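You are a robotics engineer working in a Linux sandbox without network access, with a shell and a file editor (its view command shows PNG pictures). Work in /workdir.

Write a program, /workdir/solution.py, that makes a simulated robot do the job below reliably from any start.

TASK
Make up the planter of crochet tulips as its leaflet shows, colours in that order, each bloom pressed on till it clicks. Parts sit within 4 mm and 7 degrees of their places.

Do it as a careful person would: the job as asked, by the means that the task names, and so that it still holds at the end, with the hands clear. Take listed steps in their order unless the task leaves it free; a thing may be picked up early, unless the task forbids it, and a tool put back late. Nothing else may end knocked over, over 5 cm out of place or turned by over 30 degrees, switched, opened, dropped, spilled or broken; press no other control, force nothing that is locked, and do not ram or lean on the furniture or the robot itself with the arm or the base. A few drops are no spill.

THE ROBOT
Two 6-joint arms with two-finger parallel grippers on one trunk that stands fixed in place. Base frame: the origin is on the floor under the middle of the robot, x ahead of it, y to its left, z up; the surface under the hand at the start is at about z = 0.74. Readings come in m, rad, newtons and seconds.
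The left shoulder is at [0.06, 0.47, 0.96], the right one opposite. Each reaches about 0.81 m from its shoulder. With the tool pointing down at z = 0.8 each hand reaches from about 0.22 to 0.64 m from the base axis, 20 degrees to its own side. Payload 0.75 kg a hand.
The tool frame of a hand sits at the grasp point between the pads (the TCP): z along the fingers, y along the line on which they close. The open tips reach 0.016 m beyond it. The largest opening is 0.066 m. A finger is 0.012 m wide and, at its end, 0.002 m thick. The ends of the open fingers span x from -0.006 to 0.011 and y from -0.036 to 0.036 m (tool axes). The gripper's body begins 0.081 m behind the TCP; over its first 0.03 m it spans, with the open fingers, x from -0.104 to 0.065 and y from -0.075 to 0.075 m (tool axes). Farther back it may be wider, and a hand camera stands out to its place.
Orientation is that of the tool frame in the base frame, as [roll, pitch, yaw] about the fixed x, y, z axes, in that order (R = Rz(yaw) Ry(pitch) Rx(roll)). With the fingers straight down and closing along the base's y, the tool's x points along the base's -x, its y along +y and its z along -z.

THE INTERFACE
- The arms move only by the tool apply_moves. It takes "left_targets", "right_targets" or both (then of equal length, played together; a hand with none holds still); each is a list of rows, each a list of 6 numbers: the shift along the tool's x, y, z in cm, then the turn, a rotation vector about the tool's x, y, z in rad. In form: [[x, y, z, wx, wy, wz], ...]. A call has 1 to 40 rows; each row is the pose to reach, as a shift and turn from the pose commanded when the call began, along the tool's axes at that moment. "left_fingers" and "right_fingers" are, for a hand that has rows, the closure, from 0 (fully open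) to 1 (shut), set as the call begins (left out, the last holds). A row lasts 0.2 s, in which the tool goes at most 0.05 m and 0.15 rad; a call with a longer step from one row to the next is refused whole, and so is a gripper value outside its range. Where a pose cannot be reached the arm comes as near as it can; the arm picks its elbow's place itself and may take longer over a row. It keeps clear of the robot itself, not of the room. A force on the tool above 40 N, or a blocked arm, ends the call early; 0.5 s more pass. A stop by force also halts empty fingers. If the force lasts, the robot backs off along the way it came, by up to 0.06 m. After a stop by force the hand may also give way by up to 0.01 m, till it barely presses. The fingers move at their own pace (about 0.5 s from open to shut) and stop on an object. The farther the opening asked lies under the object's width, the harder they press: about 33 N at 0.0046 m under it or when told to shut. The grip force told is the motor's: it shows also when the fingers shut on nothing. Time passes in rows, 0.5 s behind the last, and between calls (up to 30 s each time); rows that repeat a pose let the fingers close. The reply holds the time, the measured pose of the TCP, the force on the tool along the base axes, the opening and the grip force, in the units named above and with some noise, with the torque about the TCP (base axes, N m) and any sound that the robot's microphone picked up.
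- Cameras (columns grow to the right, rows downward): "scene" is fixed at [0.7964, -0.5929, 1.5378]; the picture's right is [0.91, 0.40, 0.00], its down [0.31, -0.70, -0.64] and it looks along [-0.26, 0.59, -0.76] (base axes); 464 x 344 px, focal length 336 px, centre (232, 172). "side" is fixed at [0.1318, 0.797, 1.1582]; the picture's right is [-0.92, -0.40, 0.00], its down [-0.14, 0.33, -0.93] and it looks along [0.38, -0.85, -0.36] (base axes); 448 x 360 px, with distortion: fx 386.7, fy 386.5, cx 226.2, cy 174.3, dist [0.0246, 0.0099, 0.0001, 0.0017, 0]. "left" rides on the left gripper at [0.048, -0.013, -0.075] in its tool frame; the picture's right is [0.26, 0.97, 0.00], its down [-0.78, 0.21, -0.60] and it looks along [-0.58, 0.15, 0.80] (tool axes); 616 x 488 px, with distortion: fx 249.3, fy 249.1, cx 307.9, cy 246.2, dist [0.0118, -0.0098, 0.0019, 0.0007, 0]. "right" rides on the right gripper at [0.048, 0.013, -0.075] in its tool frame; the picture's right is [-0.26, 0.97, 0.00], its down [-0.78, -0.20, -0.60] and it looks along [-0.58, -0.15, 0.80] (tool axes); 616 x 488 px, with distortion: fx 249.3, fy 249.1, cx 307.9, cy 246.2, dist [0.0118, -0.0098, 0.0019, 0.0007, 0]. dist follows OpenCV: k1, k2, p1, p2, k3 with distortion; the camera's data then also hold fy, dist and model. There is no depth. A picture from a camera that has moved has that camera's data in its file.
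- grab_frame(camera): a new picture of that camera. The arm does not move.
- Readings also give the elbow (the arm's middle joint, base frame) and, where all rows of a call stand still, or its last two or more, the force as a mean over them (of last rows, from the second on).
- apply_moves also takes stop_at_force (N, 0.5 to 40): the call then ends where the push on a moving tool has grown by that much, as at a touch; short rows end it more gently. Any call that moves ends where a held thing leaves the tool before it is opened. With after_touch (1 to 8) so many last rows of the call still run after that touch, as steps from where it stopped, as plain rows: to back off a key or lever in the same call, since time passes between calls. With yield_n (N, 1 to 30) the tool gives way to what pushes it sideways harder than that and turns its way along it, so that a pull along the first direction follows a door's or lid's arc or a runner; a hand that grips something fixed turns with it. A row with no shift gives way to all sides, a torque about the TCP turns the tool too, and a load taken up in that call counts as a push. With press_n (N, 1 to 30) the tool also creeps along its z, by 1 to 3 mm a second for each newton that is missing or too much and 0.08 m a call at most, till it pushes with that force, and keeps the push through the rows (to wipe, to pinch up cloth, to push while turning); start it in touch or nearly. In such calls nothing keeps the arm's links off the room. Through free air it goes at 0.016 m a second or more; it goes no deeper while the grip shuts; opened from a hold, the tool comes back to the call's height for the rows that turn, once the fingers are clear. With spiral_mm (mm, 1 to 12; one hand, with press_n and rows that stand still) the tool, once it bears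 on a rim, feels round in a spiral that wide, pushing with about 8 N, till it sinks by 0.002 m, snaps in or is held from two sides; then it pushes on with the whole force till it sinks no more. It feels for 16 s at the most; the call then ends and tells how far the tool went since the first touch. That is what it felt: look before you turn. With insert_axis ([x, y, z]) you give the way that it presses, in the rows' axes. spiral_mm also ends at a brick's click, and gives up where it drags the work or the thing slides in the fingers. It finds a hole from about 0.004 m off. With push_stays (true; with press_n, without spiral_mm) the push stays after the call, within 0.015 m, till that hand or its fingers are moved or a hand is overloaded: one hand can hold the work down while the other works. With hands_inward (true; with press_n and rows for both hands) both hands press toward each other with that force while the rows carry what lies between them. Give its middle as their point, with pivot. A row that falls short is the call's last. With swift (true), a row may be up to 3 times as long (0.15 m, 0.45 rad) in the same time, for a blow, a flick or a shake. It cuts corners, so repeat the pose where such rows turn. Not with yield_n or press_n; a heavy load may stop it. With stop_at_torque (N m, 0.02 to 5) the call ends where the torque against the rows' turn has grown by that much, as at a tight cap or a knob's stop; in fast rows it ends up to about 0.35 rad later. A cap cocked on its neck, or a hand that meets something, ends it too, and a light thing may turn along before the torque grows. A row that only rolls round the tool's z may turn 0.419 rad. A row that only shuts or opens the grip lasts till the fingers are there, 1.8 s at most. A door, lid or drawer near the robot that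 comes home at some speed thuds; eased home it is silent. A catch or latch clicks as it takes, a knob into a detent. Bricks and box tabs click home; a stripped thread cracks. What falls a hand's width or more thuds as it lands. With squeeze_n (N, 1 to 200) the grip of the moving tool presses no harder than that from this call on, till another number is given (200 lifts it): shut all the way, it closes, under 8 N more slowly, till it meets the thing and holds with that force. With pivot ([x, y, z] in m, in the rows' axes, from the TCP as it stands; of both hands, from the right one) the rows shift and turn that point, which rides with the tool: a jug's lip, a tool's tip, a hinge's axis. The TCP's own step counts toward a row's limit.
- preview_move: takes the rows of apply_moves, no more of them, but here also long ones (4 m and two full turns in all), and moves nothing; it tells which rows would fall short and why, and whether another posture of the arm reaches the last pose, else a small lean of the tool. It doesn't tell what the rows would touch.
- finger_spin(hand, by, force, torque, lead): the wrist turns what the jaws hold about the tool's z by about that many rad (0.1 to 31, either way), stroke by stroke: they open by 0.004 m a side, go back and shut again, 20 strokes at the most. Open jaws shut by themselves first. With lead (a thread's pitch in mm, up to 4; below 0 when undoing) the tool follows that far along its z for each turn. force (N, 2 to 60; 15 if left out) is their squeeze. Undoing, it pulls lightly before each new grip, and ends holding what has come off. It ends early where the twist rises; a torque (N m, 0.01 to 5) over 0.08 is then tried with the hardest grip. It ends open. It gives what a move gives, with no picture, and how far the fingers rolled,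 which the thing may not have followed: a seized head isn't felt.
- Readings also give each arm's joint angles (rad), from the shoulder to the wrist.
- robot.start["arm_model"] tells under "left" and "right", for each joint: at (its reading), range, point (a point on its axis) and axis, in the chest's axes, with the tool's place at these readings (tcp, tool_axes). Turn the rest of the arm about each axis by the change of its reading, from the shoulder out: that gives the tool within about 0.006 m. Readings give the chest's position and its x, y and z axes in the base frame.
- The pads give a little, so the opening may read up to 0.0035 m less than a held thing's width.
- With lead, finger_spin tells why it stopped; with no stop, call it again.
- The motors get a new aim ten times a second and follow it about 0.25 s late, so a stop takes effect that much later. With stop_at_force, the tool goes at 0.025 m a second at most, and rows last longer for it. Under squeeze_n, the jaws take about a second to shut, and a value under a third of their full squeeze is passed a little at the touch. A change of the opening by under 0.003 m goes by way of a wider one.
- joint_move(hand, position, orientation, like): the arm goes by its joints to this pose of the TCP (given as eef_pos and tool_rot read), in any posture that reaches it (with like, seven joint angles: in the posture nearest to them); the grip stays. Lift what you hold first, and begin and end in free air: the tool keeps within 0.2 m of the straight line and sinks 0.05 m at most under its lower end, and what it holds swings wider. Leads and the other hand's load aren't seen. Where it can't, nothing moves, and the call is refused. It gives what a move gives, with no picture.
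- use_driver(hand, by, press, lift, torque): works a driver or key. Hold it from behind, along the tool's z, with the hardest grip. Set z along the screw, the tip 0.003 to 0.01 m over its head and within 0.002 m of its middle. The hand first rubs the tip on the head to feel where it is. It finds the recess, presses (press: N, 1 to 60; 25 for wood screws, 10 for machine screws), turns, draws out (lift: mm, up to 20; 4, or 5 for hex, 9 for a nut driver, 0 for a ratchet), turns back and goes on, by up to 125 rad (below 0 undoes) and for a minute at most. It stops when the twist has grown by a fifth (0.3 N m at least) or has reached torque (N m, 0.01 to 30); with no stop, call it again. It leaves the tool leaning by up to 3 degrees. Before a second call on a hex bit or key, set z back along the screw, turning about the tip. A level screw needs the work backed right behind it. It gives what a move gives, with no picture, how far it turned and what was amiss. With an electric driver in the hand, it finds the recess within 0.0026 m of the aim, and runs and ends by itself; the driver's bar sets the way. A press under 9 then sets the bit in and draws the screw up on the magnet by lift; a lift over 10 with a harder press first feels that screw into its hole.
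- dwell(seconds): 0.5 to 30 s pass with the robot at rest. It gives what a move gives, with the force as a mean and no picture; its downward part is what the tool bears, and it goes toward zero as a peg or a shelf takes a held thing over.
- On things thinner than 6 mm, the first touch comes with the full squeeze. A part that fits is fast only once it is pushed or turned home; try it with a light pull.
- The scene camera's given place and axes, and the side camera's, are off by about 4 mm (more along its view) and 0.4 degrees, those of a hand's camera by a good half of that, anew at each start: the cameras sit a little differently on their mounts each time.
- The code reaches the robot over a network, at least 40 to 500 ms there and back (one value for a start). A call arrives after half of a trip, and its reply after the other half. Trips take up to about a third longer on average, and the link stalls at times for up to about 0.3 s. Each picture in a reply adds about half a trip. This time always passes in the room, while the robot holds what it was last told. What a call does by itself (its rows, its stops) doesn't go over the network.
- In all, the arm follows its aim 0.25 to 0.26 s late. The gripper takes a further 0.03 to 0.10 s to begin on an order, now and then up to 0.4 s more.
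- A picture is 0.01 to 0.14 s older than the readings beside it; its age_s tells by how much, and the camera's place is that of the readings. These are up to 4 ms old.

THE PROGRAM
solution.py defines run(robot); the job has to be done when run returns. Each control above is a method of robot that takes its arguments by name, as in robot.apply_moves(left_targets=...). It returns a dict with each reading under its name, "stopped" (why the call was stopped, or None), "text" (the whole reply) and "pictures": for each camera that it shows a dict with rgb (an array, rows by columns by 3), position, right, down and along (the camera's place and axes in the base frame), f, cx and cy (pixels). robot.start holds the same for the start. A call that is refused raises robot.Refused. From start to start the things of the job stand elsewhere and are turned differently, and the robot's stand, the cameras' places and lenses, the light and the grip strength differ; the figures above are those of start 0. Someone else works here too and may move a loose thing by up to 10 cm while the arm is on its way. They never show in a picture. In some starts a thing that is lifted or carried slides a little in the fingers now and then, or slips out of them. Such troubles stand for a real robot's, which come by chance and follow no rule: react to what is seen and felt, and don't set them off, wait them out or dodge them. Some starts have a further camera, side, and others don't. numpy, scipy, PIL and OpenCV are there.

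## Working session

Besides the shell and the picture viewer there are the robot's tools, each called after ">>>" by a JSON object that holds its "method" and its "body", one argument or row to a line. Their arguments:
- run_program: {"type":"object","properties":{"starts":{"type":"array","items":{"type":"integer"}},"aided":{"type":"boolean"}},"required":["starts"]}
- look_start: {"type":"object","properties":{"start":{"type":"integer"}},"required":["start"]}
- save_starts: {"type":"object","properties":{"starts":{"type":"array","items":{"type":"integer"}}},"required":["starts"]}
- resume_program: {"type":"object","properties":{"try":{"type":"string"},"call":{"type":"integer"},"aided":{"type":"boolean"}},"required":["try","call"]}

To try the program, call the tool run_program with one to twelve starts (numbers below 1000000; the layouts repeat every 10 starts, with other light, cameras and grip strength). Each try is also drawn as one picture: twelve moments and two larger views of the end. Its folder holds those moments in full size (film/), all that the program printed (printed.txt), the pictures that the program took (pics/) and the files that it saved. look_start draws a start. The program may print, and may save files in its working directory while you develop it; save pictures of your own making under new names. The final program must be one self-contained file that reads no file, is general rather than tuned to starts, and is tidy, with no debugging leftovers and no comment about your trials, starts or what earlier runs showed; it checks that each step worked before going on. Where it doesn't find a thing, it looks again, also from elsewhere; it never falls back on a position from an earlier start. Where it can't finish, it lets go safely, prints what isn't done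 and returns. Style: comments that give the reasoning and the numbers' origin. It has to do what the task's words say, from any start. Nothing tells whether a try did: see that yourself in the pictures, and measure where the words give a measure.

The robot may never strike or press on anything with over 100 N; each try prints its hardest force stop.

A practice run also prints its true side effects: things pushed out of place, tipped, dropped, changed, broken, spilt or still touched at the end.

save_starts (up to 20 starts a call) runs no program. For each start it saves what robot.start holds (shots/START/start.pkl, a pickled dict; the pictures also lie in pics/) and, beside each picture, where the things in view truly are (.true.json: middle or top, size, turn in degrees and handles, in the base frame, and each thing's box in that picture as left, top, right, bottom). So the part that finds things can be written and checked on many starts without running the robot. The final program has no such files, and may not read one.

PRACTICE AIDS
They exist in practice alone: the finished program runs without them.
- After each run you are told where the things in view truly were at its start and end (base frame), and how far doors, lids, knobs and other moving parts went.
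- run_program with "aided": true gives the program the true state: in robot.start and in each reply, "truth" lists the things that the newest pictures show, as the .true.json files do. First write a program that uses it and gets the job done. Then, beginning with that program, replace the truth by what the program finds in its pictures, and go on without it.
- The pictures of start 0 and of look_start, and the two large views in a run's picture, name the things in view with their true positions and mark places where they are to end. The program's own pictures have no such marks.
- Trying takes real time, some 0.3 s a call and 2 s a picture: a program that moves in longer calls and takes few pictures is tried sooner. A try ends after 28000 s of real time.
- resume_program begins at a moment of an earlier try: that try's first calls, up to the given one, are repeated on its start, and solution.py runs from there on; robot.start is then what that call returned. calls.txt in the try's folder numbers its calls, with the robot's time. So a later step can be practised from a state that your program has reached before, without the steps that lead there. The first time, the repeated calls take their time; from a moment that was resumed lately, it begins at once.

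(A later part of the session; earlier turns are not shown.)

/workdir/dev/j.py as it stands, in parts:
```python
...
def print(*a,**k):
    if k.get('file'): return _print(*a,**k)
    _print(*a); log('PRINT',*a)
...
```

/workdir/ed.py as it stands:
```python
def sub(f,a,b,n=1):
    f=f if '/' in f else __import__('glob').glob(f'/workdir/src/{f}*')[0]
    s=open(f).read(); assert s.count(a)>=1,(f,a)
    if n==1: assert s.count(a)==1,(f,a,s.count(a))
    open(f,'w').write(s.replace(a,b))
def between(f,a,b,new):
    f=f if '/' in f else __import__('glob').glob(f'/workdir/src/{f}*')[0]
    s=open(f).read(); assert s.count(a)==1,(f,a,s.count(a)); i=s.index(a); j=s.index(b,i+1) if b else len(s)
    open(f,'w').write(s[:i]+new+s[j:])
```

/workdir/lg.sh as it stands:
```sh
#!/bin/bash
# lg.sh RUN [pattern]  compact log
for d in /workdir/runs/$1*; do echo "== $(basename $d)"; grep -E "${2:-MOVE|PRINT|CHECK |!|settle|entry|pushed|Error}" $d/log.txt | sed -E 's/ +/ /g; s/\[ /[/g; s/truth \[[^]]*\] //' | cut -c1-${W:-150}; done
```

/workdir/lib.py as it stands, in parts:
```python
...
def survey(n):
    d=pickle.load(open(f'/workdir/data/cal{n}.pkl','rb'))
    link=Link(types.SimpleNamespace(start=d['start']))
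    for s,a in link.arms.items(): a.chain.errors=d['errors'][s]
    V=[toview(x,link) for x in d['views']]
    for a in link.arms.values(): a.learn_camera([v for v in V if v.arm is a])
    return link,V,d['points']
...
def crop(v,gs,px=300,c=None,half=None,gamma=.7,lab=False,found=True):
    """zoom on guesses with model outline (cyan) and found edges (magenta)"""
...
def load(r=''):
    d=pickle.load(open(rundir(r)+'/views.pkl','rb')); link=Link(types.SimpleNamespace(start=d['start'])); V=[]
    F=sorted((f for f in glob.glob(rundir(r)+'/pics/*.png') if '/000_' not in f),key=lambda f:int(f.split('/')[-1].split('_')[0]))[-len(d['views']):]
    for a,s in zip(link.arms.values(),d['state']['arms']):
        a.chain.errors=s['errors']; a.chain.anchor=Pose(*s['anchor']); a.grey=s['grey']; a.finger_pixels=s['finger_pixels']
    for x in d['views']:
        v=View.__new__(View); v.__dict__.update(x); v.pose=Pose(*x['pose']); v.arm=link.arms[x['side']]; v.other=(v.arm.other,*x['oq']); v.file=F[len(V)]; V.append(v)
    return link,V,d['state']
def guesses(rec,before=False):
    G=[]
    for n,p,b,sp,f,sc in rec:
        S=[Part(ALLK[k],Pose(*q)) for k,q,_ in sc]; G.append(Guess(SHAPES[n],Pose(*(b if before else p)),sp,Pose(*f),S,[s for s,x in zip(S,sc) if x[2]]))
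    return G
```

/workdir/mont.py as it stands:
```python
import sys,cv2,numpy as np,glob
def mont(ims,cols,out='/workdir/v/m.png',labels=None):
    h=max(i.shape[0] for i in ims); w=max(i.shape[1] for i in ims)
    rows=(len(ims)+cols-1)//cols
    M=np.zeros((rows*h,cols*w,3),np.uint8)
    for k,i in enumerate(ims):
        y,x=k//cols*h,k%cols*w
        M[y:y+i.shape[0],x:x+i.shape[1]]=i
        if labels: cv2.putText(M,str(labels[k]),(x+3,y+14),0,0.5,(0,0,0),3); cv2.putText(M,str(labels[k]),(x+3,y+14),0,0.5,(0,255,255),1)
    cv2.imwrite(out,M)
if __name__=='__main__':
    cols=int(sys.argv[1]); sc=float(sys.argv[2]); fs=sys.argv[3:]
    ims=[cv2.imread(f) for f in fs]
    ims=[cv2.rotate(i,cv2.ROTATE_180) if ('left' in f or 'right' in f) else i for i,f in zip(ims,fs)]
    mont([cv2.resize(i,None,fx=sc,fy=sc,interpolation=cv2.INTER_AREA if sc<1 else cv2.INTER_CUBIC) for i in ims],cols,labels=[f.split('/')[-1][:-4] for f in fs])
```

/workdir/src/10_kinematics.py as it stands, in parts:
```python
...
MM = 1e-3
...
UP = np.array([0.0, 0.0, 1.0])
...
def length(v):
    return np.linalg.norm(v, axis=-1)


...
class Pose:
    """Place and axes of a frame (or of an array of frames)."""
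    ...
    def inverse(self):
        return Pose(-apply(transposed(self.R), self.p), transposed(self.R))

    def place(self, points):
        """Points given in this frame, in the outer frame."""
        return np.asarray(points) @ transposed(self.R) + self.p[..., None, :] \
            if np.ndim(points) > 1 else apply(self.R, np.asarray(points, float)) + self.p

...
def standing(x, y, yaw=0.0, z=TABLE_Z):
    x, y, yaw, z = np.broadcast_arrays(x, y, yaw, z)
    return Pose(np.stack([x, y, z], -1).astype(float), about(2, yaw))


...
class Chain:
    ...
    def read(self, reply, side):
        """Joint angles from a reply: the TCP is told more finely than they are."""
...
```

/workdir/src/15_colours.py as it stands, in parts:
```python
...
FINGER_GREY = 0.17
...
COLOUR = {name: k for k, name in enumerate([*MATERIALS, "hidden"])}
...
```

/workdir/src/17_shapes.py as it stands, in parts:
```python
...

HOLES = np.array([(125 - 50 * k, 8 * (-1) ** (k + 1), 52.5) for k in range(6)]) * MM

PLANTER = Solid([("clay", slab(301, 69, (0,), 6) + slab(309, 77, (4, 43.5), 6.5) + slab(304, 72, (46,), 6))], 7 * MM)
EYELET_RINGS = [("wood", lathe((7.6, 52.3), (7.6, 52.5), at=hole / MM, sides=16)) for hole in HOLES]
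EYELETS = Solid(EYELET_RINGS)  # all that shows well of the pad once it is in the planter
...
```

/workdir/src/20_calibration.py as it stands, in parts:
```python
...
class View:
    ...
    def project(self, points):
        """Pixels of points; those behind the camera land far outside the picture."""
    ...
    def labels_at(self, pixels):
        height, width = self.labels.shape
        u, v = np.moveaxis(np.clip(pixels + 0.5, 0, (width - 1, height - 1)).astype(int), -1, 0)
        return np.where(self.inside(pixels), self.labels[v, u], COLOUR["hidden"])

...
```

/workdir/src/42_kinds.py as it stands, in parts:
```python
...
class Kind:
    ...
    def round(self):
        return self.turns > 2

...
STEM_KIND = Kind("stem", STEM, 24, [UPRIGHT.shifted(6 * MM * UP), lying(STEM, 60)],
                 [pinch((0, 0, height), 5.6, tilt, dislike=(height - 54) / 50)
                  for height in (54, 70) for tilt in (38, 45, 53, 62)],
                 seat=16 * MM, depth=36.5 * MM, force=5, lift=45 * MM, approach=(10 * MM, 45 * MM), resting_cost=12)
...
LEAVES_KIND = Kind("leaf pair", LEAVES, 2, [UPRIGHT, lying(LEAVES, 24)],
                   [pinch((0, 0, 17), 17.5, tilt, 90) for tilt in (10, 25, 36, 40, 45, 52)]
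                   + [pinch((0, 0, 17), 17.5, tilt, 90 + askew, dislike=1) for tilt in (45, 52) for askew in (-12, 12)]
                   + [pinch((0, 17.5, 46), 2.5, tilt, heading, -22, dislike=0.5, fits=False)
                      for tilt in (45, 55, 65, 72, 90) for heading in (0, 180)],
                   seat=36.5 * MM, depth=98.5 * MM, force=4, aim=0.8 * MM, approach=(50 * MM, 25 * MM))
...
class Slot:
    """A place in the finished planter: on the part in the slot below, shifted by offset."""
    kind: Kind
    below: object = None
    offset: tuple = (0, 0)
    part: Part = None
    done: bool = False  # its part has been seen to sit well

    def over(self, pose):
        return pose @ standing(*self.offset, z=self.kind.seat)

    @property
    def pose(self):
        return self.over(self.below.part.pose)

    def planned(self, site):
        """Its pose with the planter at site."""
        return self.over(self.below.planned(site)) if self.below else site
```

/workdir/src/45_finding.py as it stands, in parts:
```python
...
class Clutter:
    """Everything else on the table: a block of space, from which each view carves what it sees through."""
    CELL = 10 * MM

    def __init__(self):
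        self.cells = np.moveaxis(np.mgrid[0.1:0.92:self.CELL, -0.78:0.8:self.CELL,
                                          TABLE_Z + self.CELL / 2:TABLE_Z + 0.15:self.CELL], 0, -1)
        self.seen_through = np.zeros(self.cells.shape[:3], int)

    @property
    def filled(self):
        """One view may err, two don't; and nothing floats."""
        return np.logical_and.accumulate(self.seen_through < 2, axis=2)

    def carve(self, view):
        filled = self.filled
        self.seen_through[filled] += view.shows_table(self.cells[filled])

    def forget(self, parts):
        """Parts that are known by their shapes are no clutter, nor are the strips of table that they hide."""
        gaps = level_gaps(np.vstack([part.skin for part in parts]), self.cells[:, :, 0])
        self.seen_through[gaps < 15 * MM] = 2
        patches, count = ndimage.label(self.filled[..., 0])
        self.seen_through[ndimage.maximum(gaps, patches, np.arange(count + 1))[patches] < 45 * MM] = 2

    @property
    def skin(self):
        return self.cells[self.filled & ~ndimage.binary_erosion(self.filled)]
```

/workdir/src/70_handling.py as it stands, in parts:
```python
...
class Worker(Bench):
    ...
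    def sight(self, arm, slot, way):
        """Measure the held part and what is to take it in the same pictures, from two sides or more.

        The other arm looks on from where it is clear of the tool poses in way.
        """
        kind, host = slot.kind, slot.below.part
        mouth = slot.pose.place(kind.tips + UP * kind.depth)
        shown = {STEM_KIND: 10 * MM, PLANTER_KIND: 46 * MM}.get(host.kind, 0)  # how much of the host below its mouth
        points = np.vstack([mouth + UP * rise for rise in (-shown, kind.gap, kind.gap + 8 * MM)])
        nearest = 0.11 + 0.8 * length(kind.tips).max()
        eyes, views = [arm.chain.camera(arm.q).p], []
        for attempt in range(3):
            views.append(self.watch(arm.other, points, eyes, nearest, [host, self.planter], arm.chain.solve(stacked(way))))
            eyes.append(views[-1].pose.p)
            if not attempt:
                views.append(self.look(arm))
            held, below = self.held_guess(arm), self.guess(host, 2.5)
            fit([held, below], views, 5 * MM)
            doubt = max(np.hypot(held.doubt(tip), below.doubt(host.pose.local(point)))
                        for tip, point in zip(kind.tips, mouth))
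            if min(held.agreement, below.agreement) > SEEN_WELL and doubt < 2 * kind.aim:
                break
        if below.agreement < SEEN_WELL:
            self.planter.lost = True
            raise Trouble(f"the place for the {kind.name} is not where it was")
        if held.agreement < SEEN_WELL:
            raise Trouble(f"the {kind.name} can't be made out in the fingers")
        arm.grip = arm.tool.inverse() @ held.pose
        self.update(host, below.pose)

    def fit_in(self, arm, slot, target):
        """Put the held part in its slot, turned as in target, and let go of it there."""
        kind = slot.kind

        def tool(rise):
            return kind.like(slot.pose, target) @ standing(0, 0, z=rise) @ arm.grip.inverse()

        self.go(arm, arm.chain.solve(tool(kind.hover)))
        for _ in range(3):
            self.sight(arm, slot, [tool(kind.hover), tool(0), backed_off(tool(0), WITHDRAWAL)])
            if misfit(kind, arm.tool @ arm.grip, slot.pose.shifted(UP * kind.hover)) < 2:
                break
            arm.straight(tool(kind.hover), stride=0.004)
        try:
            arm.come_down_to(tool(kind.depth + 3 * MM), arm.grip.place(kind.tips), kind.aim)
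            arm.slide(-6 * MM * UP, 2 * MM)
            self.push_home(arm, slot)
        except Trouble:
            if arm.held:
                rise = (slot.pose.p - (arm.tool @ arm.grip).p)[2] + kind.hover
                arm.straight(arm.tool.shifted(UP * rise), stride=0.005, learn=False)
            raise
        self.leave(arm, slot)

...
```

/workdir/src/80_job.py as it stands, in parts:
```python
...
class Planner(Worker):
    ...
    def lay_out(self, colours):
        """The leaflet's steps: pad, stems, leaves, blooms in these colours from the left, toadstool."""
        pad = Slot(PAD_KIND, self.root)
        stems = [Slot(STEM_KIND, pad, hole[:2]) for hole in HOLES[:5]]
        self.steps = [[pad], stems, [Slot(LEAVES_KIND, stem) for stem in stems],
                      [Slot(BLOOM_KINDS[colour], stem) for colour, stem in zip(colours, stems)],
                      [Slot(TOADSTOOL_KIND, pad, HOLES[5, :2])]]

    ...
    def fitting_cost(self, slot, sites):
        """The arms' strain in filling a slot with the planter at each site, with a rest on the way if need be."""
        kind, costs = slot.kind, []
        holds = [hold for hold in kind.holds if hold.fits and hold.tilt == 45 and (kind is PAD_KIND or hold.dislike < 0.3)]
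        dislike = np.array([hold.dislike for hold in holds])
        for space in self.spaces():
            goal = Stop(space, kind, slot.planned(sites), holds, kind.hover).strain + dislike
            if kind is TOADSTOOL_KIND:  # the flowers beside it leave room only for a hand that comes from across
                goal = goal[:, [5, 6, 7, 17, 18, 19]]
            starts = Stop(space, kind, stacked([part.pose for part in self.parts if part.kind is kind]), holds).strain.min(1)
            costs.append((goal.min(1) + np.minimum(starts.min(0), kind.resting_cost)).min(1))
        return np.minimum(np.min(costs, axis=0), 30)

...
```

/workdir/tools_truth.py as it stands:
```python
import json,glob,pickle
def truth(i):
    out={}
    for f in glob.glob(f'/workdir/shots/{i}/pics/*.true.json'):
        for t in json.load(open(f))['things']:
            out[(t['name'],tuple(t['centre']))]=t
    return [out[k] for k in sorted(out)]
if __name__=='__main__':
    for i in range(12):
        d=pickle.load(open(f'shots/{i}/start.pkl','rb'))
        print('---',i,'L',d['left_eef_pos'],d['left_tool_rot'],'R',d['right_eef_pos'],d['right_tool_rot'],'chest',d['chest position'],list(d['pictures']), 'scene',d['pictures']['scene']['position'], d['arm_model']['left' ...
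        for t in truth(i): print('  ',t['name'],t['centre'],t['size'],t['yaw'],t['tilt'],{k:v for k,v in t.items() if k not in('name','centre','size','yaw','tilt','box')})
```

```bash
cd /workdir; export OMP_NUM_THREADS=1 OPENBLAS_NUM_THREADS=1; python - <<'E'
from ed import *
sub('42','''    @property
    def hover(self):
        return self.depth + self.gap

''','')
sub('42','''    offset: tuple = (0, 0)
''','''    offset: tuple = (0, 0, 0)
''')
sub('42','''        return pose @ standing(*self.offset, z=self.kind.seat)
''','''        return pose @ standing(*self.offset[:2], z=self.kind.seat + self.offset[2])

    @property
    def depth(self):
        return self.kind.depth - self.offset[2]

    @property
    def hover(self):
        return self.depth + self.kind.gap
''')
sub('70','kind.hover','slot.hover',0)
sub('70','kind.depth','slot.depth',0)
sub('80','holds, kind.hover)','holds, slot.hover)',0)
sub('80','''        stems = [Slot(STEM_KIND, pad, hole[:2]) for hole in HOLES[:5]]
        self.steps = [[pad], stems, [Slot(LEAVES_KIND, stem) for stem in stems],
''','''        stems = [Slot(STEM_KIND, pad, (*hole[:2], rise)) for hole, rise in zip(HOLES, STEM_RISES)]
        self.steps = [[pad], stems, [Slot(LEAVES_KIND, stem, (0, 0, -stem.offset[2])) for stem in stems],
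''')
sub('80','HOLES[5, :2])]]','(*HOLES[5, :2], 0))]]')
sub('17','''for k in range(6)]) * MM
''','''for k in range(6)]) * MM
STEM_RISES = np.array([0, 12, 0, 0, 12]) * MM  # two holes are shallower; the leaflet shows their tulips taller
''')
E
grep -E "fit .*EYELETS" runs/039_start[016]/log.txt | sed -E 's/ +/ /g; s/ d\[[^]]*\] r\[[^]]*\]//g; s/runs.039_//; s/.log.txt//' | cut -c1-120
```

```text
start0:[246 587s] fit [82, 83] EYELETS a0.90 s340 q0.7
start0:[260 632s] fit [86, 87] STEM a0.78 s117 q1.8 EYELETS a0.82 s234 q0.7
start0:[263 651s] fit [86, 87, 88] STEM a0.91 s244 q0.4 EYELETS a0.83 s409 q0.6
start0:[268 671s] fit [89, 90] STEM a0.82 s110 q0.7 EYELETS a0.82 s232 q0.7
start0:[290 726s] fit [93, 94] STEM a0.84 s128 q0.5 EYELETS a0.81 s235 q0.7
start0:[310 777s] fit [97, 98] STEM a0.83 s121 q0.6 EYELETS a0.80 s225 q0.7
start0:[338 849s] fit [101, 102] STEM a0.84 s137 q0.5 EYELETS a0.80 s224 q0.7
start0:[359 901s] fit [105, 106] STEM a0.87 s133 q0.6 EYELETS a0.81 s220 q0.7
start0:[389 978s] fit [109, 110] STEM a0.91 s155 q0.6 EYELETS a0.79 s204 q0.9
start1:[145 278s] fit [45, 46] EYELETS a0.81 s349 q0.7
start1:[158 314s] fit [49, 50] STEM a0.62 s127 q1.0 EYELETS a0.28 s35 q2.0
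start1:[160 317s] fit [49, 50, 51] STEM a0.58 s209 q0.4 EYELETS a0.34 s112 q1.3
start1:[162 324s] fit [49, 50, 51, 52] STEM a0.61 s297 q0.4 EYELETS a0.38 s183 q0.9
start1:[199 404s] fit [68, 69] STEM a0.67 s168 q0.9 EYELETS a0.09 s13 q1.8
start1:[201 407s] fit [68, 69, 70] STEM a0.57 s193 q0.6 EYELETS a0.18 s65 q1.6
start1:[203 410s] fit [68, 69, 70, 71] STEM a0.54 s224 q0.5 EYELETS a0.17 s79 q1.6
start1:[296 595s] fit [114, 115] STEM a0.54 s129 q1.2 EYELETS a0.10 s16 q1.7
start1:[298 598s] fit [114, 115, 116] STEM a0.59 s219 q0.5 EYELETS a0.32 s113 q1.2
start1:[300 602s] fit [114, 115, 116, 117] STEM a0.63 s295 q0.4 EYELETS a0.31 s149 q1.0
start1:[368 737s] fit [148, 149] STEM a0.56 s129 q1.0 EYELETS a0.12 s19 q1.6
start1:[370 740s] fit [148, 149, 150] STEM a0.62 s222 q0.6 EYELETS a0.11 s39 q1.5
start1:[372 744s] fit [148, 149, 150, 151] STEM a0.56 s247 q0.4 EYELETS a0.08 s39 q1.5
start1:[440 878s] fit [182, 183] STEM a0.52 s116 q1.0 EYELETS a0.24 s36 q1.6
start1:[442 882s] fit [182, 183, 184] STEM a0.36 s123 q0.8 EYELETS a0.29 s104 q1.4
start1:[444 886s] fit [182, 183, 184, 185] STEM a0.30 s128 q0.7 EYELETS a0.25 s122 q1.3
start1:[481 965s] fit [201, 202] STEM a0.48 s108 q1.1 EYELETS a0.13 s23 q1.5
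start1:[483 968s] fit [201, 202, 203] STEM a0.33 s118 q1.6 EYELETS a0.12 s45 q1.4
start1:[485 972s] fit [201, 202, 203, 204] STEM a0.29 s122 q0.9 EYELETS a0.20 s96 q1.4
start1:[522 1052s] fit [220, 221] STEM a0.50 s112 q1.1 EYELETS a0.12 s20 q1.5
start1:[524 1055s] fit [220, 221, 222] STEM a0.35 s121 q1.0 EYELETS a0.08 s31 q1.5
start1:[526 1059s] fit [220, 221, 222, 223] STEM a0.30 s126 q0.9 EYELETS a0.09 s45 q1.4
start6:[163 336s] fit [49, 50] EYELETS a0.88 s351 q0.7
start6:[179 374s] fit [53, 54] STEM a0.67 s157 q0.5 EYELETS a0.62 s117 q1.1
start6:[203 425s] fit [57, 58] STEM a0.87 s212 q0.4 EYELETS a0.84 s171 q0.9
start6:[227 475s] fit [61, 62] STEM a0.81 s195 q0.5 EYELETS a0.81 s162 q0.9
start6:[256 541s] fit [65, 66] STEM a0.91 s214 q0.4 EYELETS a0.86 s164 q0.9
start6:[283 599s] fit [69, 70] STEM a0.85 s210 q0.5 EYELETS a0.83 s158 q0.9
start6:[309 655s] fit [73, 74] STEM a0.83 s265 q0.4 EYELETS a0.66 s126 q1.5
start6:[311 658s] fit [73, 74, 75] STEM a0.79 s389 q0.3 EYELETS a0.58 s232 q0.9
start6:[336 713s] fit [78, 79] STEM a0.93 s257 q0.4 EYELETS a0.00 s0 q2.5
start6:[338 722s] fit [78, 79, 80] STEM a0.93 s373 q0.3 EYELETS a0.00 s0 q2.5
start6:[340 731s] fit [78, 79, 80, 81] STEM a0.92 s440 q0.3 EYELETS a0.00 s2 q2.5
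```

```bash
cd /workdir; export OMP_NUM_THREADS=1 OPENBLAS_NUM_THREADS=1; python - <<'E'
exec(open('lib.py').read())
ims=[]
for run,idx in (('039_start1',(49,50,51,68)),('039_start0',(86,87)),('039_start6',(53,54))):
    link,V,st=load(run)
    for i in idx:
        v=V[i]; G=guesses(v.fits[-1]); c=G[0].pose.p-UP*14*MM
        ims.append(crop(v,G[1:],390,c=c,half=.075,found=False,gamma=.6))
mont(ims,4)
E
```

```text
(no output)
```

View /workdir/v/m.png

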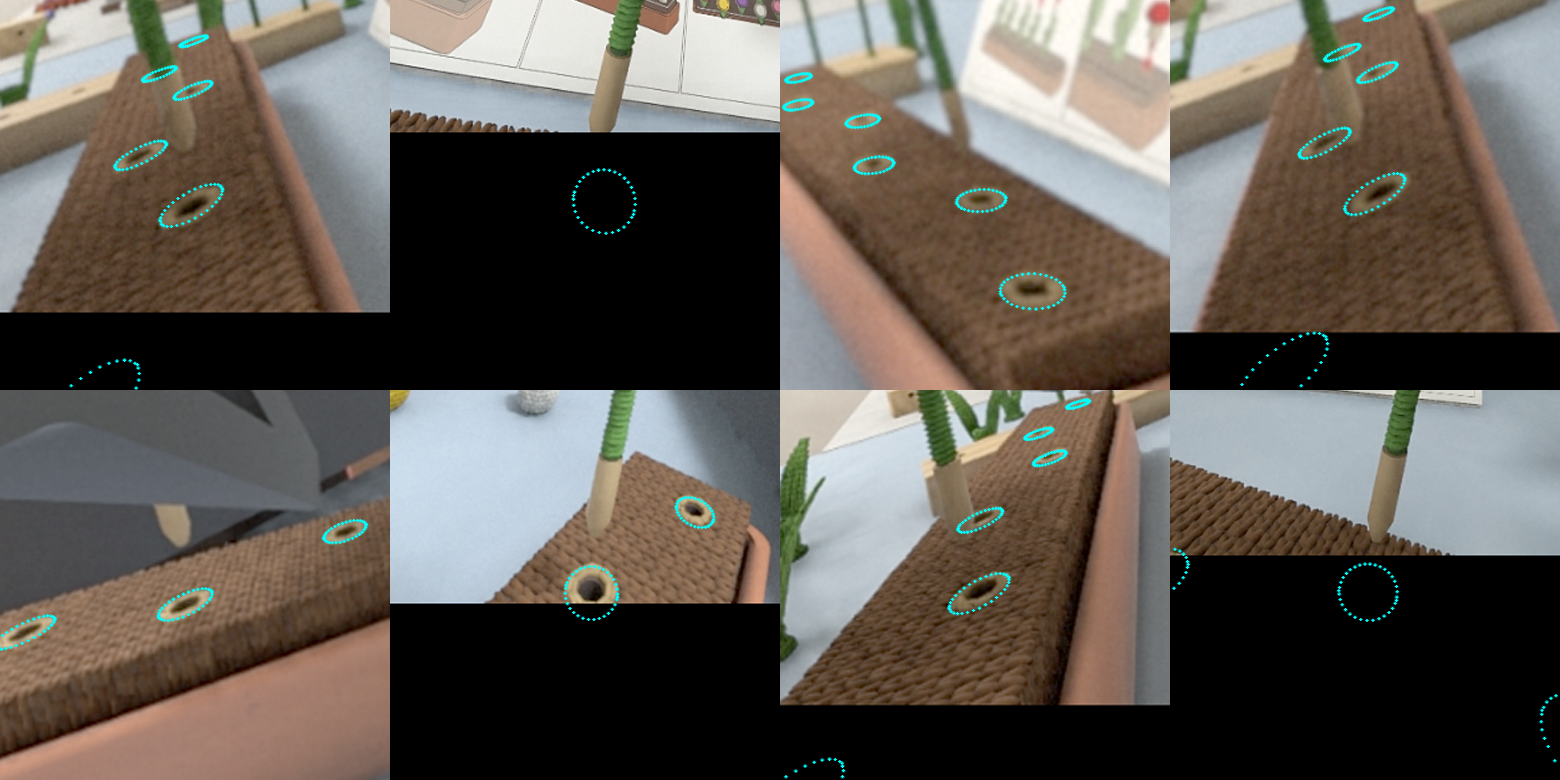

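```bash
cd /workdir; export OMP_NUM_THREADS=1 OPENBLAS_NUM_THREADS=1; cat > dev/eyestat.py <<'E'
exec(open('lib.py').read())
a=np.linspace(0,2*np.pi,40)[:,None]
def ring(r): return np.vstack([h+r*MM*np.c_[np.cos(a),np.sin(a),0*a] for h in HOLES])
for run,idx in (('039_start1',(45,46,49,51,52,68,70)),('039_start0',(82,83,86,87,88)),('039_start6',(49,50,53,57))):
    link,V,st=load(run)
    for i in idx:
        v=V[i]; G=[g for g in guesses(v.fits[-1]) if g.shape is EYELETS][0]
        b=cv2.GaussianBlur(v.rgb.astype(np.float32),(0,0),0.8)*np.float32(FINGER_GREY/v.arm.grey); hsv=cv2.cvtColor(b,cv2.COLOR_RGB2HSV)
        med=cv2.medianBlur(v.rgb,25).astype(np.float32)*np.float32(FINGER_GREY/v.arm.grey)
        out=f'{run} {i}'
        for P in (ring(5.4),np.vstack([ring(11),ring(15)])):
            px=v.project(G.pose.place(P)); L=v.labels_at(px); ok=np.isin(L,[COLOUR[k] for k in('soil','wood','clay','dark','other')])&(length(G.pose.place(P)-v.pose.p)<.22)
            u,w=px[ok].round().astype(int).T
            if len(u)<5: continue
            pc=lambda x,f=1:np.percentile(x*f,[10,50,90]).round().astype(int)
            out+=f' | n{len(u)} h{pc(hsv[w,u,0])} v{pc(hsv[w,u,2],100)} g/med{pc(b[w,u,1]/med[w,u,1],100)} wood{np.mean(L[ok]==COLOUR["wood"]):.2f}'
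        print(out)
E
python dev/eyestat.py; grep -n "def lookouts" -A45 src/50_planning.py
```

```text
039_start1 45 | n142 h[31 35 36] v[50 61 72] g/med[133 181 210] wood0.96 | n272 h[23 24 25] v[29 40 44] g/med[ 82  96 108] wood0.00
039_start1 46
039_start1 49 | n44 h[31 33 36] v[21 29 36] g/med[128 172 232] wood0.00 | n107 h[22 24 26] v[16 19 24] g/med[ 84  97 112] wood0.00
039_start1 51 | n22 h[22 23 24] v[24 25 27] g/med[ 86  96 109] wood0.00
039_start1 52
039_start1 68 | n19 h[31 33 35] v[18 26 31] g/med[110 167 207] wood0.00 | n59 h[22 24 27] v[15 18 20] g/med[ 84  99 117] wood0.00
039_start1 70 | n24 h[22 24 26] v[20 21 23] g/med[ 83  96 113] wood0.00
039_start0 82 | n120 h[31 34 36] v[49 58 67] g/med[145 180 212] wood0.97 | n260 h[22 23 25] v[29 36 41] g/med[ 83  97 109] wood0.00
039_start0 83
039_start0 86 | n50 h[32 33 34] v[55 68 83] g/med[153 183 211] wood1.00 | n110 h[22 23 25] v[32 41 50] g/med[ 90 100 111] wood0.00
039_start0 87 | n66 h[33 35 36] v[57 66 71] g/med[155 178 201] wood1.00 | n124 h[22 23 24] v[32 40 44] g/med[ 80  95 109] wood0.00
039_start0 88
039_start6 49 | n120 h[33 35 36] v[47 62 72] g/med[165 199 221] wood0.99 | n250 h[23 24 25] v[22 36 42] g/med[ 69  95 110] wood0.00
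039_start6 50
039_start6 53 | n40 h[32 35 35] v[27 39 48] g/med[118 182 230] wood0.38 | n106 h[23 24 26] v[21 24 30] g/med[ 77  91 112] wood0.00
039_start6 57 | n120 h[32 35 36] v[40 66 80] g/med[140 189 214] wood0.88 | n218 h[23 24 25] v[27 38 49] g/med[ 73  97 112] wood0.00
236:def lookouts(space, points, parts, eyes, nearest):
237-    """Postures from which an arm's camera sees these points, the best first.
238-
239-    A good one is near, is not hidden by the parts or a hand, and looks across
240-    the lines of sight from the eyes that have looked already.
241-    """
242-    arm, middle = space.arm, points.mean(0)
243-    around, up, far, lift, pan = (grid.ravel() for grid in np.meshgrid(
244-        np.arange(0, 360, 15) * DEG, np.array([22, 33, 45, 60]) * DEG, nearest * 1.25 ** np.arange(5),
245-        np.array([2, 12, 22]) * DEG, np.array([-25, 0, 25]) * DEG))
246-    eye = middle + far[:, None] * (about(2, around) @ about(1, -up))[..., 0]
247-    tools = arm.looking(eye, eye + apply(about(2, pan), middle - eye), lift)
248-    q = arm.chain.solve(tools)
249-    strain = arm.chain.strain(q)
250-    able = strain < 2.5
251-    eye, tools, q, strain, around, far = (column[able] for column in (eye, tools, q, strain, around, far))
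252-    seen = np.zeros(len(q))
253-    for point in points:
254-        rays = unit(eye - point)
255-        met = [hand_entry(arm.other.tool, arm.other.opening, point, rays),
256-               hand_entry(UPRIGHT, FULL_OPENING, arm.chain.mount().p, -apply(transposed(tools.R), rays), body=False)]
257-        met += [part.met(point, rays) for part in parts]
258-        # What stands close behind is in the way too if it is green, like most that is measured.
259-        behind = [part.met(point, -rays, 2 * MM) for part in parts if part.kind in (STEM_KIND, LEAVES_KIND)]
260-        x, y, z = np.abs(apply(transposed(tools.R @ arm.chain.mount().R), rays).T)
261-        met.append(np.where((x < 1.1 * z) & (y < 0.85 * z), np.inf, 0))  # the picture spans 1.23 by 0.98 each way
262-        seen += np.isinf(np.min(met, axis=0)) * (1 - 0.7 * np.isfinite(np.min(behind + [far * np.inf], axis=0)))
263-    worth = (seen / len(points)) ** 2 / far / (1 + strain / 2)
264-    for k, earlier in enumerate(eyes):
265-        apart = around - np.arctan2(*(earlier - middle)[1::-1])
266-        worth *= 0.1 + (np.sin(apart) ** 2 if k == 0 else np.minimum(wrap(apart) ** 2, 0.3))
267-    for k in np.argsort(-worth):
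268-        if worth[k] > 0 and space.room(q[k:k + 1], FULL_OPENING)[0] >= TRAVEL_ROOM:
269-            yield q[k]
```

```bash
cd /workdir; export OMP_NUM_THREADS=1 OPENBLAS_NUM_THREADS=1; ls data; cat > dev/eyestat2.py <<'E'
exec(open('lib.py').read())
a=np.linspace(0,2*np.pi,40)[:,None]
def ring(r): return np.vstack([h+r*MM*np.c_[np.cos(a),np.sin(a),0*a] for h in HOLES])
for n in sorted(int(f[10:-4]) for f in glob.glob('data/world*.pkl')):
    link,V,_=survey(n); w=pickle.load(open(f'data/world{n}.pkl','rb')); pad=Pose(*w['anchor']).inverse()@[Pose(p,R) for k,p,R in w['parts'] if k=='pad'][0]
    for side in('left','right'):
        H=[[],[]]
        for v in V:
            if v.arm.side!=side or length(v.pose.p-pad.p)>.4: continue
            b=cv2.GaussianBlur(v.rgb.astype(np.float32),(0,0),0.6)*np.float32(FINGER_GREY/v.arm.grey); hsv=cv2.cvtColor(b,cv2.COLOR_RGB2HSV)
            for h,P in zip(H,(ring(5.4),np.vstack([ring(13),ring(17)]))):
                px=v.project(pad.place(P)); L=v.labels_at(px); ok=np.isin(L,[COLOUR[k] for k in('soil','wood','clay')]); u,y=px[ok].round().astype(int).T; h+=list(hsv[y,u])
        print(n,side,*[(np.percentile(np.array(h)*[1,100,100],[10,50,90],axis=0).T.round().astype(int).tolist() if h else None) for h in H])
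E
python dev/eyestat2.py
```

```text
cal1.pkl
cal10.pkl
cal12.pkl
cal17.pkl
cal2.pkl
cal3.pkl
cal4.pkl
cal5.pkl
cal6.pkl
cal7.pkl
cal8.pkl
cal9.pkl
poses1.pkl
poses10.pkl
poses12.pkl
poses17.pkl
poses2.pkl
poses3.pkl
poses4.pkl
poses5.pkl
poses6.pkl
poses7.pkl
poses8.pkl
poses9.pkl
world1.pkl
world10.pkl
world12.pkl
world17.pkl
world2.pkl
world3.pkl
world4.pkl
world5.pkl
world6.pkl
world7.pkl
world8.pkl
world9.pkl
1 left [[33, 34, 36], [40, 42, 47], [50, 69, 78]] [[23, 24, 25], [52, 55, 59], [29, 40, 45]]
1 right None None
2 left [[33, 34, 36], [43, 46, 49], [72, 82, 87]] [[22, 24, 26], [57, 62, 67], [40, 44, 49]]
2 right [[31, 33, 35], [43, 47, 52], [49, 60, 73]] [[22, 24, 26], [55, 59, 62], [36, 41, 47]]
3 left [[33, 35, 37], [40, 42, 45], [53, 63, 72]] [[22, 24, 25], [52, 55, 59], [33, 37, 42]]
3 right None None
4 left [[33, 35, 36], [42, 44, 46], [71, 77, 84]] [[23, 24, 24], [53, 56, 59], [41, 45, 49]]
4 right [[33, 35, 37], [41, 44, 49], [49, 62, 69]] [[22, 24, 25], [52, 55, 57], [37, 40, 42]]
5 left [[32, 35, 36], [41, 44, 47], [53, 72, 85]] [[22, 24, 26], [54, 58, 63], [35, 43, 48]]
5 right [[32, 34, 35], [42, 45, 48], [61, 75, 86]] [[23, 24, 24], [54, 58, 62], [41, 45, 50]]
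6 left None None
6 right [[32, 34, 35], [43, 45, 49], [56, 64, 75]] [[23, 24, 25], [55, 59, 62], [34, 38, 44]]
7 left None None
7 right [[33, 34, 36], [43, 45, 48], [54, 60, 69]] [[23, 24, 25], [54, 57, 60], [33, 36, 40]]
8 left [[33, 35, 36], [42, 44, 46], [44, 53, 64]] [[23, 24, 25], [52, 55, 57], [29, 33, 39]]
8 right None None
9 left [[33, 35, 37], [40, 42, 47], [55, 65, 75]] [[22, 24, 27], [52, 57, 63], [32, 37, 42]]
9 right None None
10 left None None
10 right [[33, 34, 36], [41, 44, 47], [61, 70, 78]] [[23, 24, 25], [54, 57, 61], [38, 41, 45]]
12 left [[34, 37, 37], [37, 42, 47], [62, 68, 76]] [[23, 24, 25], [52, 55, 59], [37, 40, 43]]
12 right [[33, 35, 36], [38, 42, 47], [50, 59, 68]] [[23, 24, 25], [53, 56, 59], [36, 39, 43]]
17 left None None
17 right [[33, 35, 37], [42, 44, 47], [67, 80, 89]] [[22, 23, 25], [52, 55, 58], [44, 49, 53]]
```

```bash
cd /workdir; sed -n 1,235p src/50_planning.py; W=220 ./lg.sh 039_start3 'MOVE|PRINT|entry|pushed|fit' | head -60
```

```text
# ----------------------------------------------------------------------------
# Planning: room for the hand, routes, holds and places to watch from
# ----------------------------------------------------------------------------

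LEAST_ROOM, GOOD_ROOM = 1.5 * MM, 12 * MM  # at a slow, measured pose
TRAVEL_ROOM = 20 * MM  # on the move, where the arm trails and cuts corners
TRAVEL_HEIGHT = 85 * MM  # over the tallest loose part, which someone may have moved
LINK_RADIUS = 40 * MM
BETWEEN_ARMS = 15 * MM  # extra, since the robot's own guard bends the moves before they touch


class NoWay(Trouble):
    """The arm has not moved, as it found no free way."""


def link_axes(arm, q):
    """Points along the upper arm and the forearm."""
    elbow, wrist = arm.chain.links(q)[:2]
    share = np.linspace(0, 1, 9)[:, None]
    return np.concatenate([elbow[..., None, :] + share * (end - elbow)[..., None, :]
                           for end in (arm.chain.shoulder, wrist)], axis=-2)


def hand_corners(opening):
    finger = FINGER.corners + [0, opening / 2, 0]
    return np.vstack([finger, finger * [1, -1, 1], HAND_BODY.corners])


def height(tools, opening, load=None):
    """The gap between hand and table in each pose; load holds points of a held part, in the tool frame."""
    points = np.vstack([hand_corners(opening)] + [load] * (load is not None))
    return (tools.R[..., 2, :] @ points.T).min(-1) + tools.p[..., 2] - TABLE_Z


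def tightness(room):
    """What speaks against a pose with so little room."""
    return np.where(room < LEAST_ROOM, np.inf, 3 * np.maximum(1 - room / GOOD_ROOM, 0) ** 2)


def arm_skin(arm, q, opening):
    """Points on the surface of an arm and its hand."""
    finger = FINGER.skin[::3] + [0, opening / 2, 0]
    hand = np.vstack([finger, finger * [1, -1, 1], HAND_BODY.skin[::12]])
    ball = LINK_RADIUS * unit([way for way in itertools.product((-1, 0, 1), repeat=3) if any(way)])
    return np.vstack([arm.chain.tool(q).place(hand), (link_axes(arm, q)[:, None] + ball).reshape(-1, 3)])


class Space:
    """The things that one arm has to keep clear of: the table, points on things and on the other arm."""

    def __init__(self, arm, things, other_arm=np.zeros((0, 3))):
        self.arm = arm
        self.tree = cKDTree(np.vstack([things, other_arm]))
        self.points = np.ascontiguousarray(self.tree.data.T, np.float32)
        self.extra = np.r_[np.zeros(len(things)), np.full(len(other_arm), BETWEEN_ARMS)]

    def room(self, q, opening, load=None, enough=TRAVEL_ROOM):
        """The smallest gap to anything in each posture, up to enough."""
        tools, corners = self.arm.chain.tool(q), hand_corners(opening)
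        room = np.minimum(height(tools, opening, load), self._gaps(link_axes(self.arm, q), LINK_RADIUS, enough))
        if load is not None:
            room = np.minimum(room, self._gaps(tools.place(load), 2 * MM, enough))
        low, high = corners.min(0) - enough - BETWEEN_ARMS, corners.max(0) + enough + BETWEEN_ARMS
        for k in np.flatnonzero(room > 0):
            x, y, z = np.float32(tools.R[k].T) @ self.points - np.float32(tools.p[k] @ tools.R[k])[:, None]
            y = np.abs(y)
            near = np.flatnonzero((x > low[0]) & (x < high[0]) & (y < high[1]) & (z > low[2]) & (z < high[2]))
            local = np.c_[x[near], y[near], z[near]]
            gaps = np.minimum(HAND_BODY.gap(local), FINGER.gap(local - [0, opening / 2, 0]))
            room[k] = (gaps - self.extra[near]).min(initial=room[k])
        return room

    def _gaps(self, centres, radius, enough):
        gaps, nearest = self.tree.query(centres, distance_upper_bound=enough + BETWEEN_ARMS + radius)
        return (gaps - radius - np.r_[self.extra, 0][nearest]).min(-1, initial=enough)

    def route(self, start, goal, opening, load=None):
        """Postures from start to goal: the shortest free way over a few points between them.

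        The ends may be tight and low; the room and the height asked for grow with the distance from them.
        """
        chain, ends = self.arm.chain, np.array([start, goal])
        tools, end_room = chain.tool(ends), self.room(ends, opening, load)
        end_height = height(tools, opening, load)
        vias = [chain.solve(tools.shifted(UP * up * MM - tools.R[..., 2] * back * MM))
                for up, back in ((0, 50), (0, 100), (50, 0), (50, 50), (100, 0), (60, 120), (170, 60))]
        random = np.random.default_rng(0)
        mixes = random.dirichlet([1] * 3, 30) @ np.vstack([vias[-1], self.arm.parked]) + random.normal(0, 0.15, (30, 6))
        nodes = np.vstack(vias + [self.arm.parked, mixes])
        nodes = np.vstack([ends, nodes[chain.possible(nodes)]])
        sweep = length((nodes[:, None] - nodes) * [0.5, 0.5, 0.4, 0.15, 0.2, 0.1])  # about what the hand moves
        cost, free = sweep + 0.03, set()

        def leg(i, j):
            return np.linspace(nodes[i], nodes[j], int(sweep[i, j] / (12 * MM)) + 3)

        def blocked(i, j):
            q = leg(i, j)
            way = chain.tool(q).p[:, None] - tools.p
            need = np.minimum((end_room - 2 * MM + 0.25 * np.maximum(length(way) - 60 * MM, 0)).min(1), TRAVEL_ROOM)
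            high = np.minimum((end_height - 10 * MM + 0.5 * length(way[..., :2])).min(1), TRAVEL_HEIGHT)
            return (height(chain.tool(q), opening, load) < high).any() or (self.room(q, opening, load) < need).any()

        while True:
            before = sparse.csgraph.dijkstra(cost, indices=0, return_predecessors=True)[1]
            if before[1] < 0:
                raise NoWay(f"there is no free way for the {self.arm.side} arm")
            way = [1]
            while way[0]:
                way.insert(0, before[way[0]])
            for i, j in zip(way, way[1:]):
                if (i, j) not in free and blocked(i, j):
                    cost[i, j] = cost[j, i] = np.inf
                    break
                free.add((i, j))
            else:
                return np.vstack([leg(i, j)[1:] for i, j in zip(way, way[1:])])


SETTING_RISE = 30 * MM  # a part is set down on the table from so high
WIDE, LOOSE = 16 * MM, 8 * MM  # the spare opening with which the hand comes to a part and leaves it
WITHDRAWAL = (12 * MM, 40 * MM)  # an opened hand leaves by so much up and back


def backed_off(tools, away):
    """Tool poses shifted up and back by away, but not toward either jaw."""
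    across = tools.R[..., 1]
    return tools.shifted((UP - across * across[..., 2:]) * away[0] - tools.R[..., 2] * away[1])


class Stop:
    """The ways in which an arm could take a part from some places, or leave it there.

    There is a way for each place, each turn in which the part looks the same and
    each hold. At first a way costs only the arm's strain and the nearness of the table;
    the room between other things, which is slow to work out, is added on demand.
    """

    def __init__(self, space, kind, places, holds, rise=None):
        """Without rise the part is taken; else it is brought down from so high above."""
        self.space, self.arm, self.holds, self.checked = space, space.arm, holds, set()
        self.rise, self.away, self.spare = (kind.lift, kind.approach, WIDE) if rise is None else (rise, WITHDRAWAL, LOOSE)
        self.places = kind.turned(places)
        chain, tools = self.arm.chain, self.places[:, :, None] @ stacked([hold.tool for hold in holds])
        near = length(tools.p - chain.hand * tools.R[..., 2] - chain.shoulder) < chain.upper + chain.fore
        sensible = near & (tools.R[..., 2, 2] < -0.25) & (np.abs(tools.R[..., 2, 1]) < 0.45)  # from above, jaws fairly level
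        q = self.postures(tools[sensible])
        # Where the wrist would spin on so short a way, it is nearly straight in between.
        smooth = np.abs(q - q[:, :1]).max((1, 2), initial=0) < 1.2
        strain = chain.strain(q)
        self.strain, self.cost = np.full((2,) + sensible.shape, np.inf)
        self.strain[sensible] = np.where(smooth, (strain[:, 0] + strain.max(1)) / 2, np.inf)
        self.cost[sensible] = self.strain[sensible] + tightness(height(tools[sensible], holds[0].width + self.spare))

    def postures(self, tools):
        """At the part, on the open hand's way (two) and on the part's way straight up (three)."""
        poses = [backed_off(tools, np.multiply(self.away, share)) for share in (0, 0.35, 1)]
        poses += [tools.shifted(UP * self.rise * share) for share in (0.15, 0.5, 1)]
        return self.arm.chain.solve(stacked(poses, tools.p.ndim - 1))

    def check(self, way):
        space, hold = self.space, self.holds[way[2]]
        q = self.postures(self.places[way[:2]] @ hold.tool)
        room = space.room(q[:3], hold.opening(self.spare), enough=GOOD_ROOM).min()
        if room > LEAST_ROOM:
            room = min(room, space.room(q[3:], hold.width, enough=GOOD_ROOM).min())
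        self.cost[way] = self.strain[way] + tightness(room)
        self.checked.add(way)

    def cheapest(self):
        while True:
            way = np.unravel_index(self.cost.argmin(), self.cost.shape)
            if way in self.checked or np.isinf(self.cost[way]):
                return self.cost[way]
            self.check(way)


@dataclass
class Move:
    """The first move of a plan: an arm takes a part at source and leaves it at target."""
    cost: float = np.inf  # of the whole plan
    arm: Arm = None
    hold: Hold = None
    source: Pose = None
    target: Pose = None
    last: bool = True


def first_move(starts, goals, goal_cost=0.0, puts=(), picks=(), stage_cost=0.0, direct=True):
    """The cheapest plan from starts to goals, with up to two rests on the table between.

    starts, goals, puts and picks have a Stop for each arm; a grip is
    an arm together with a hold. Room is checked only along the best plan so far.
    """
    def costs(stops):
        return np.concatenate([stop.cost.min(1) for stop in stops], axis=1)  # by place and grip

    def way(stops, place, grip):
        side, hold = divmod(grip, len(starts[0].holds))
        return stops[side], (place, stops[side].cost[place, :, hold].argmin(), hold)

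    dislike = np.array([hold.dislike for stop in starts for hold in stop.holds])
    while True:
        start, goal = costs(starts)[0] + dislike, costs(goals) + np.reshape(goal_cost, (-1, 1))
        onward, resting = [goal.min(0)], []
        if puts:
            put, pick = costs(puts), costs(picks) + dislike
            for _ in range(2):
                resting.append((pick + onward[-1]).min(1) + stage_cost)
                via = (put + resting[-1][:, None]).min(0)
                onward.append(np.minimum(onward[0], via))
            if not direct:
                onward[-1] = via
        grip = (start + onward[-1]).argmin()
        total, plan = start[grip] + onward[-1][grip], [way(starts, 0, grip)]
        if np.isinf(total):
            return Move()
        for left in reversed(range(len(resting))):
            if onward[left + 1][grip] != onward[0][grip]:
                place = (put[:, grip] + resting[left]).argmin()
                plan.append(way(puts, place, grip))
                grip = (pick[place] + onward[left]).argmin()
                plan.append(way(picks, place, grip))
        plan.append(way(goals, goal[:, grip].argmin(), grip))
        unchecked = [(stop, index) for stop, index in plan[:1] + plan[:0:-1] if index not in stop.checked]
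        if not unchecked:
            (start, source), (end, target) = plan[:2]
            return Move(total, start.arm, start.holds[source[2]], start.places[source[:2]], end.places[target[:2]],
                        len(plan) == 2)
        stop, index = unchecked[0]
        stop.check(index)


== 039_start3
[66 129s] PRINT The leaflet shows, from the left: red, yellow, purple, white, pink
[66 129s] MOVE pad left 4.3 from [43.9 7.5] slot 0 [60.9 12.6] h-90 t36 at [-60. 0. 51.]
[68 164s] fit [30] PAD a0.91 s486 d[-1. 2. 1.1] r[0.1 -0.1 -0.2] q0.5
[75 175s] fit [31] PAD a0.82 s343 d[1. -0.6 -0.1] r[-0.2 -1.1 -0. ] q0.5
[79 186s] fit [32, 33] PAD a0.78 s773 d[-1.1 0.5 0.1] r[0.2 2.3 0.2] q0.4 PLANTER a0.89 s638 d[0.6 0.7 0.3] r[0.1 0.2 0.7] q0.6
[87 207s] entry [0.1 -0.1 39. ]
[94 214s] fit [34, 35] PAD a0.75 s672 d[0.4 -0. -0.9] r[0.4 -1.3 -0.3] q0.4
[94 214s] pushed [2. -0.3 37.3] F None
[95 218s] PRINT Trouble: the pad did not go home.
[97 230s] MOVE pad left 3.0 from [61.2 12.7] slot 0 [61. 12.7] h-91 t36 at [-60.4 -0.3 51.9]
[101 242s] fit [36, 37] PAD a0.75 s749 d[-0.5 0.4 0.3] r[0.1 1.2 0.1] q0.4 PLANTER a0.88 s628 d[-0.2 0.2 0.4] r[0.2 0.2 -0.1] q0.6
[104 245s] fit [38, 39] PAD a0.80 s797 d[0.3 0.3 -0.4] r[0.2 -0.3 0.1] q0.4 PLANTER a0.91 s653 d[-0.1 0. 0.7] r[0.1 0.1 -0.1] q0.6
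[112 265s] entry [-0.4 -1.8 37.3]
[124 278s] fit [40, 41] PAD a0.29 s251 d[-2.8 -2.2 1.6] r[-2.6 0.5 -1.7] q0.6
[124 278s] pushed [1.2 0.2 11.7] F None
[125 284s] PRINT Trouble: the pad did not go home.
[127 296s] MOVE pad left 2.9 from [61.1 12.7] slot 0 [61. 12.7] h-90 t36 at [-60. -0.7 51.6]
[131 308s] fit [42, 43] PAD a0.22 s216 d[-0.8 -2.1 0.5] r[-1.7 -2.6 -2. ] q0.5 PLANTER a0.94 s676 d[1.5 -1.1 -0.4] r[0.1 0.2 -0. ] q0.6
[133 314s] fit [42, 43, 44] PAD a0.20 s285 d[-0.6 -3.5 0.9] r[-1.5 -2.6 -1.9] q0.6 PLANTER a0.86 s1190 d[1.4 -1.3 -0.1] r[-0.1 -0. -0.7] q0.4
[135 320s] fit [42, 43, 44, 45] PAD a0.18 s371 d[1.6 -3.6 1.1] r[-1.6 -3.2 -1.1] q0.5 PLANTER a0.88 s1838 d[1.8 -1.2 0.2] r[-0.1 -0.1 -0.7] q0.4
[135 320s] PRINT Trouble: the pad can't be made out in the fingers.
[137 333s] MOVE pad left 2.9 from [61. 12.7] slot 0 [61. 12.7] h-90 t36 at [-60. -0.7 51.6]
[141 345s] fit [46, 47] PAD a0.25 s254 d[-1.3 -2.1 0.6] r[-1.9 -1.6 -1.8] q0.5 PLANTER a0.94 s681 d[1.7 -1.5 -0.7] r[0.1 0.2 -0. ] q0.6
[143 351s] fit [46, 47, 48] PAD a0.21 s303 d[-0.6 -3.3 0.4] r[-2.1 -1.8 -1.5] q0.5 PLANTER a0.84 s1161 d[1.4 -1.5 -0.7] r[-0.2 0.2 -0.8] q0.4
[145 356s] fit [46, 47, 48, 49] PAD a0.21 s450 d[0.1 -3.1 0.4] r[-2.2 -1.5 -1.1] q0.4 PLANTER a0.88 s1823 d[1.2 -1.3 -0.7] r[-0.1 0.1 -0.6] q0.3
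[145 356s] PRINT Trouble: the pad can't be made out in the fingers.
[147 370s] MOVE pad left 2.9 from [61. 12.6] slot 0 [61. 12.7] h-90 t36 at [-60. -0.7 51.6]
[151 382s] fit [50, 51] PAD a0.28 s281 d[0.5 -4.6 3.8] r[-4.6 -1.9 -0.5] q0.6 PLANTER a0.91 s660 d[2.3 -1.6 0.1] r[0.1 0.3 -0.4] q0.6
[153 388s] fit [50, 51, 52] PAD a0.24 s356 d[-1.7 -4. 3. ] r[-4. -0.2 -1.3] q0.5 PLANTER a0.85 s1170 d[1.4 -1.1 -0.5] r[-0.1 0.2 -0.7] q0.4
[155 393s] fit [50, 51, 52, 53] PAD a0.26 s557 d[-0.5 -3.5 3.1] r[-4.1 -0.4 -0.9] q0.4 PLANTER a0.86 s1792 d[1.4 -1. -0.4] r[-0.1 0.3 -0.6] q0.3
[155 393s] PRINT Trouble: the pad can't be made out in the fingers.
[157 406s] MOVE pad left 2.9 from [60.8 12.6] slot 0 [61. 12.7] h-90 t36 at [-60. -0.7 51.6]
[161 419s] fit [54, 55] PAD a0.23 s223 d[-1.7 -1.5 0.7] r[-1.7 -0.4 -1.5] q0.6 PLANTER a0.91 s656 d[1.4 -1.2 -1.1] r[-0. 0.4 -0.3] q0.6
[163 425s] fit [54, 55, 56] PAD a0.31 s441 d[-1. -3.3 3.5] r[-4.2 -0.3 -1.1] q0.4 PLANTER a0.86 s1179 d[1.5 -0.5 0.1] r[-0.2 0.2 -0.9] q0.4
[165 431s] fit [54, 55, 56, 57] PAD a0.28 s591 d[-0. -2.8 2.6] r[-3.6 -1.3 -1. ] q0.4 PLANTER a0.87 s1793 d[1.7 -0.7 0.2] r[-0.2 0.3 -0.7] q0.3
[165 431s] PRINT Trouble: the pad can't be made out in the fingers.
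[167 444s] MOVE pad left 2.9 from [61.1 12.7] slot 0 [61. 12.7] h-90 t36 at [-60. -0.7 51.6]
[171 456s] fit [58, 59] PAD a0.34 s343 d[0.2 -3.5 4.1] r[-4.3 -0.3 -0.1] q0.6 PLANTER a0.95 s687 d[1.8 -1.1 -0.1] r[0.1 0.1 -0. ] q0.6
[173 462s] fit [58, 59, 60] PAD a0.39 s550 d[-0.8 -3.3 3.7] r[-4.2 -0. -1. ] q0.4 PLANTER a0.84 s1156 d[1.6 -0.9 -0.2] r[-0.1 0.2 -0.7] q0.4
[175 468s] fit [58, 59, 60, 61] PAD a0.37 s750 d[-0.1 -2.7 3.4] r[-4.2 0. -0.7] q0.4 PLANTER a0.88 s1842 d[1.5 -0.9 -0.2] r[-0.1 0.1 -0.6] q0.3
[175 468s] PRINT Trouble: the pad can't be made out in the fingers.
[175 468s] PRINT Giving up: too much went wrong
[175 468s] MOVE pad left 4.3 from [60.9 12.5] rest [43.6 7.6] h-86 t36 at [-60. -0.7 51.6]
[177 474s] fit [62] PAD a0.35 s153 d[-3.1 -1.4 -0.4] r[-1.1 0.7 -1.7] q0.7
[186 487s] fit [63] PAD a0.83 s463 d[-1.3 -5.1 1.1] r[0.1 -0.2 -0.6] q0.5
```

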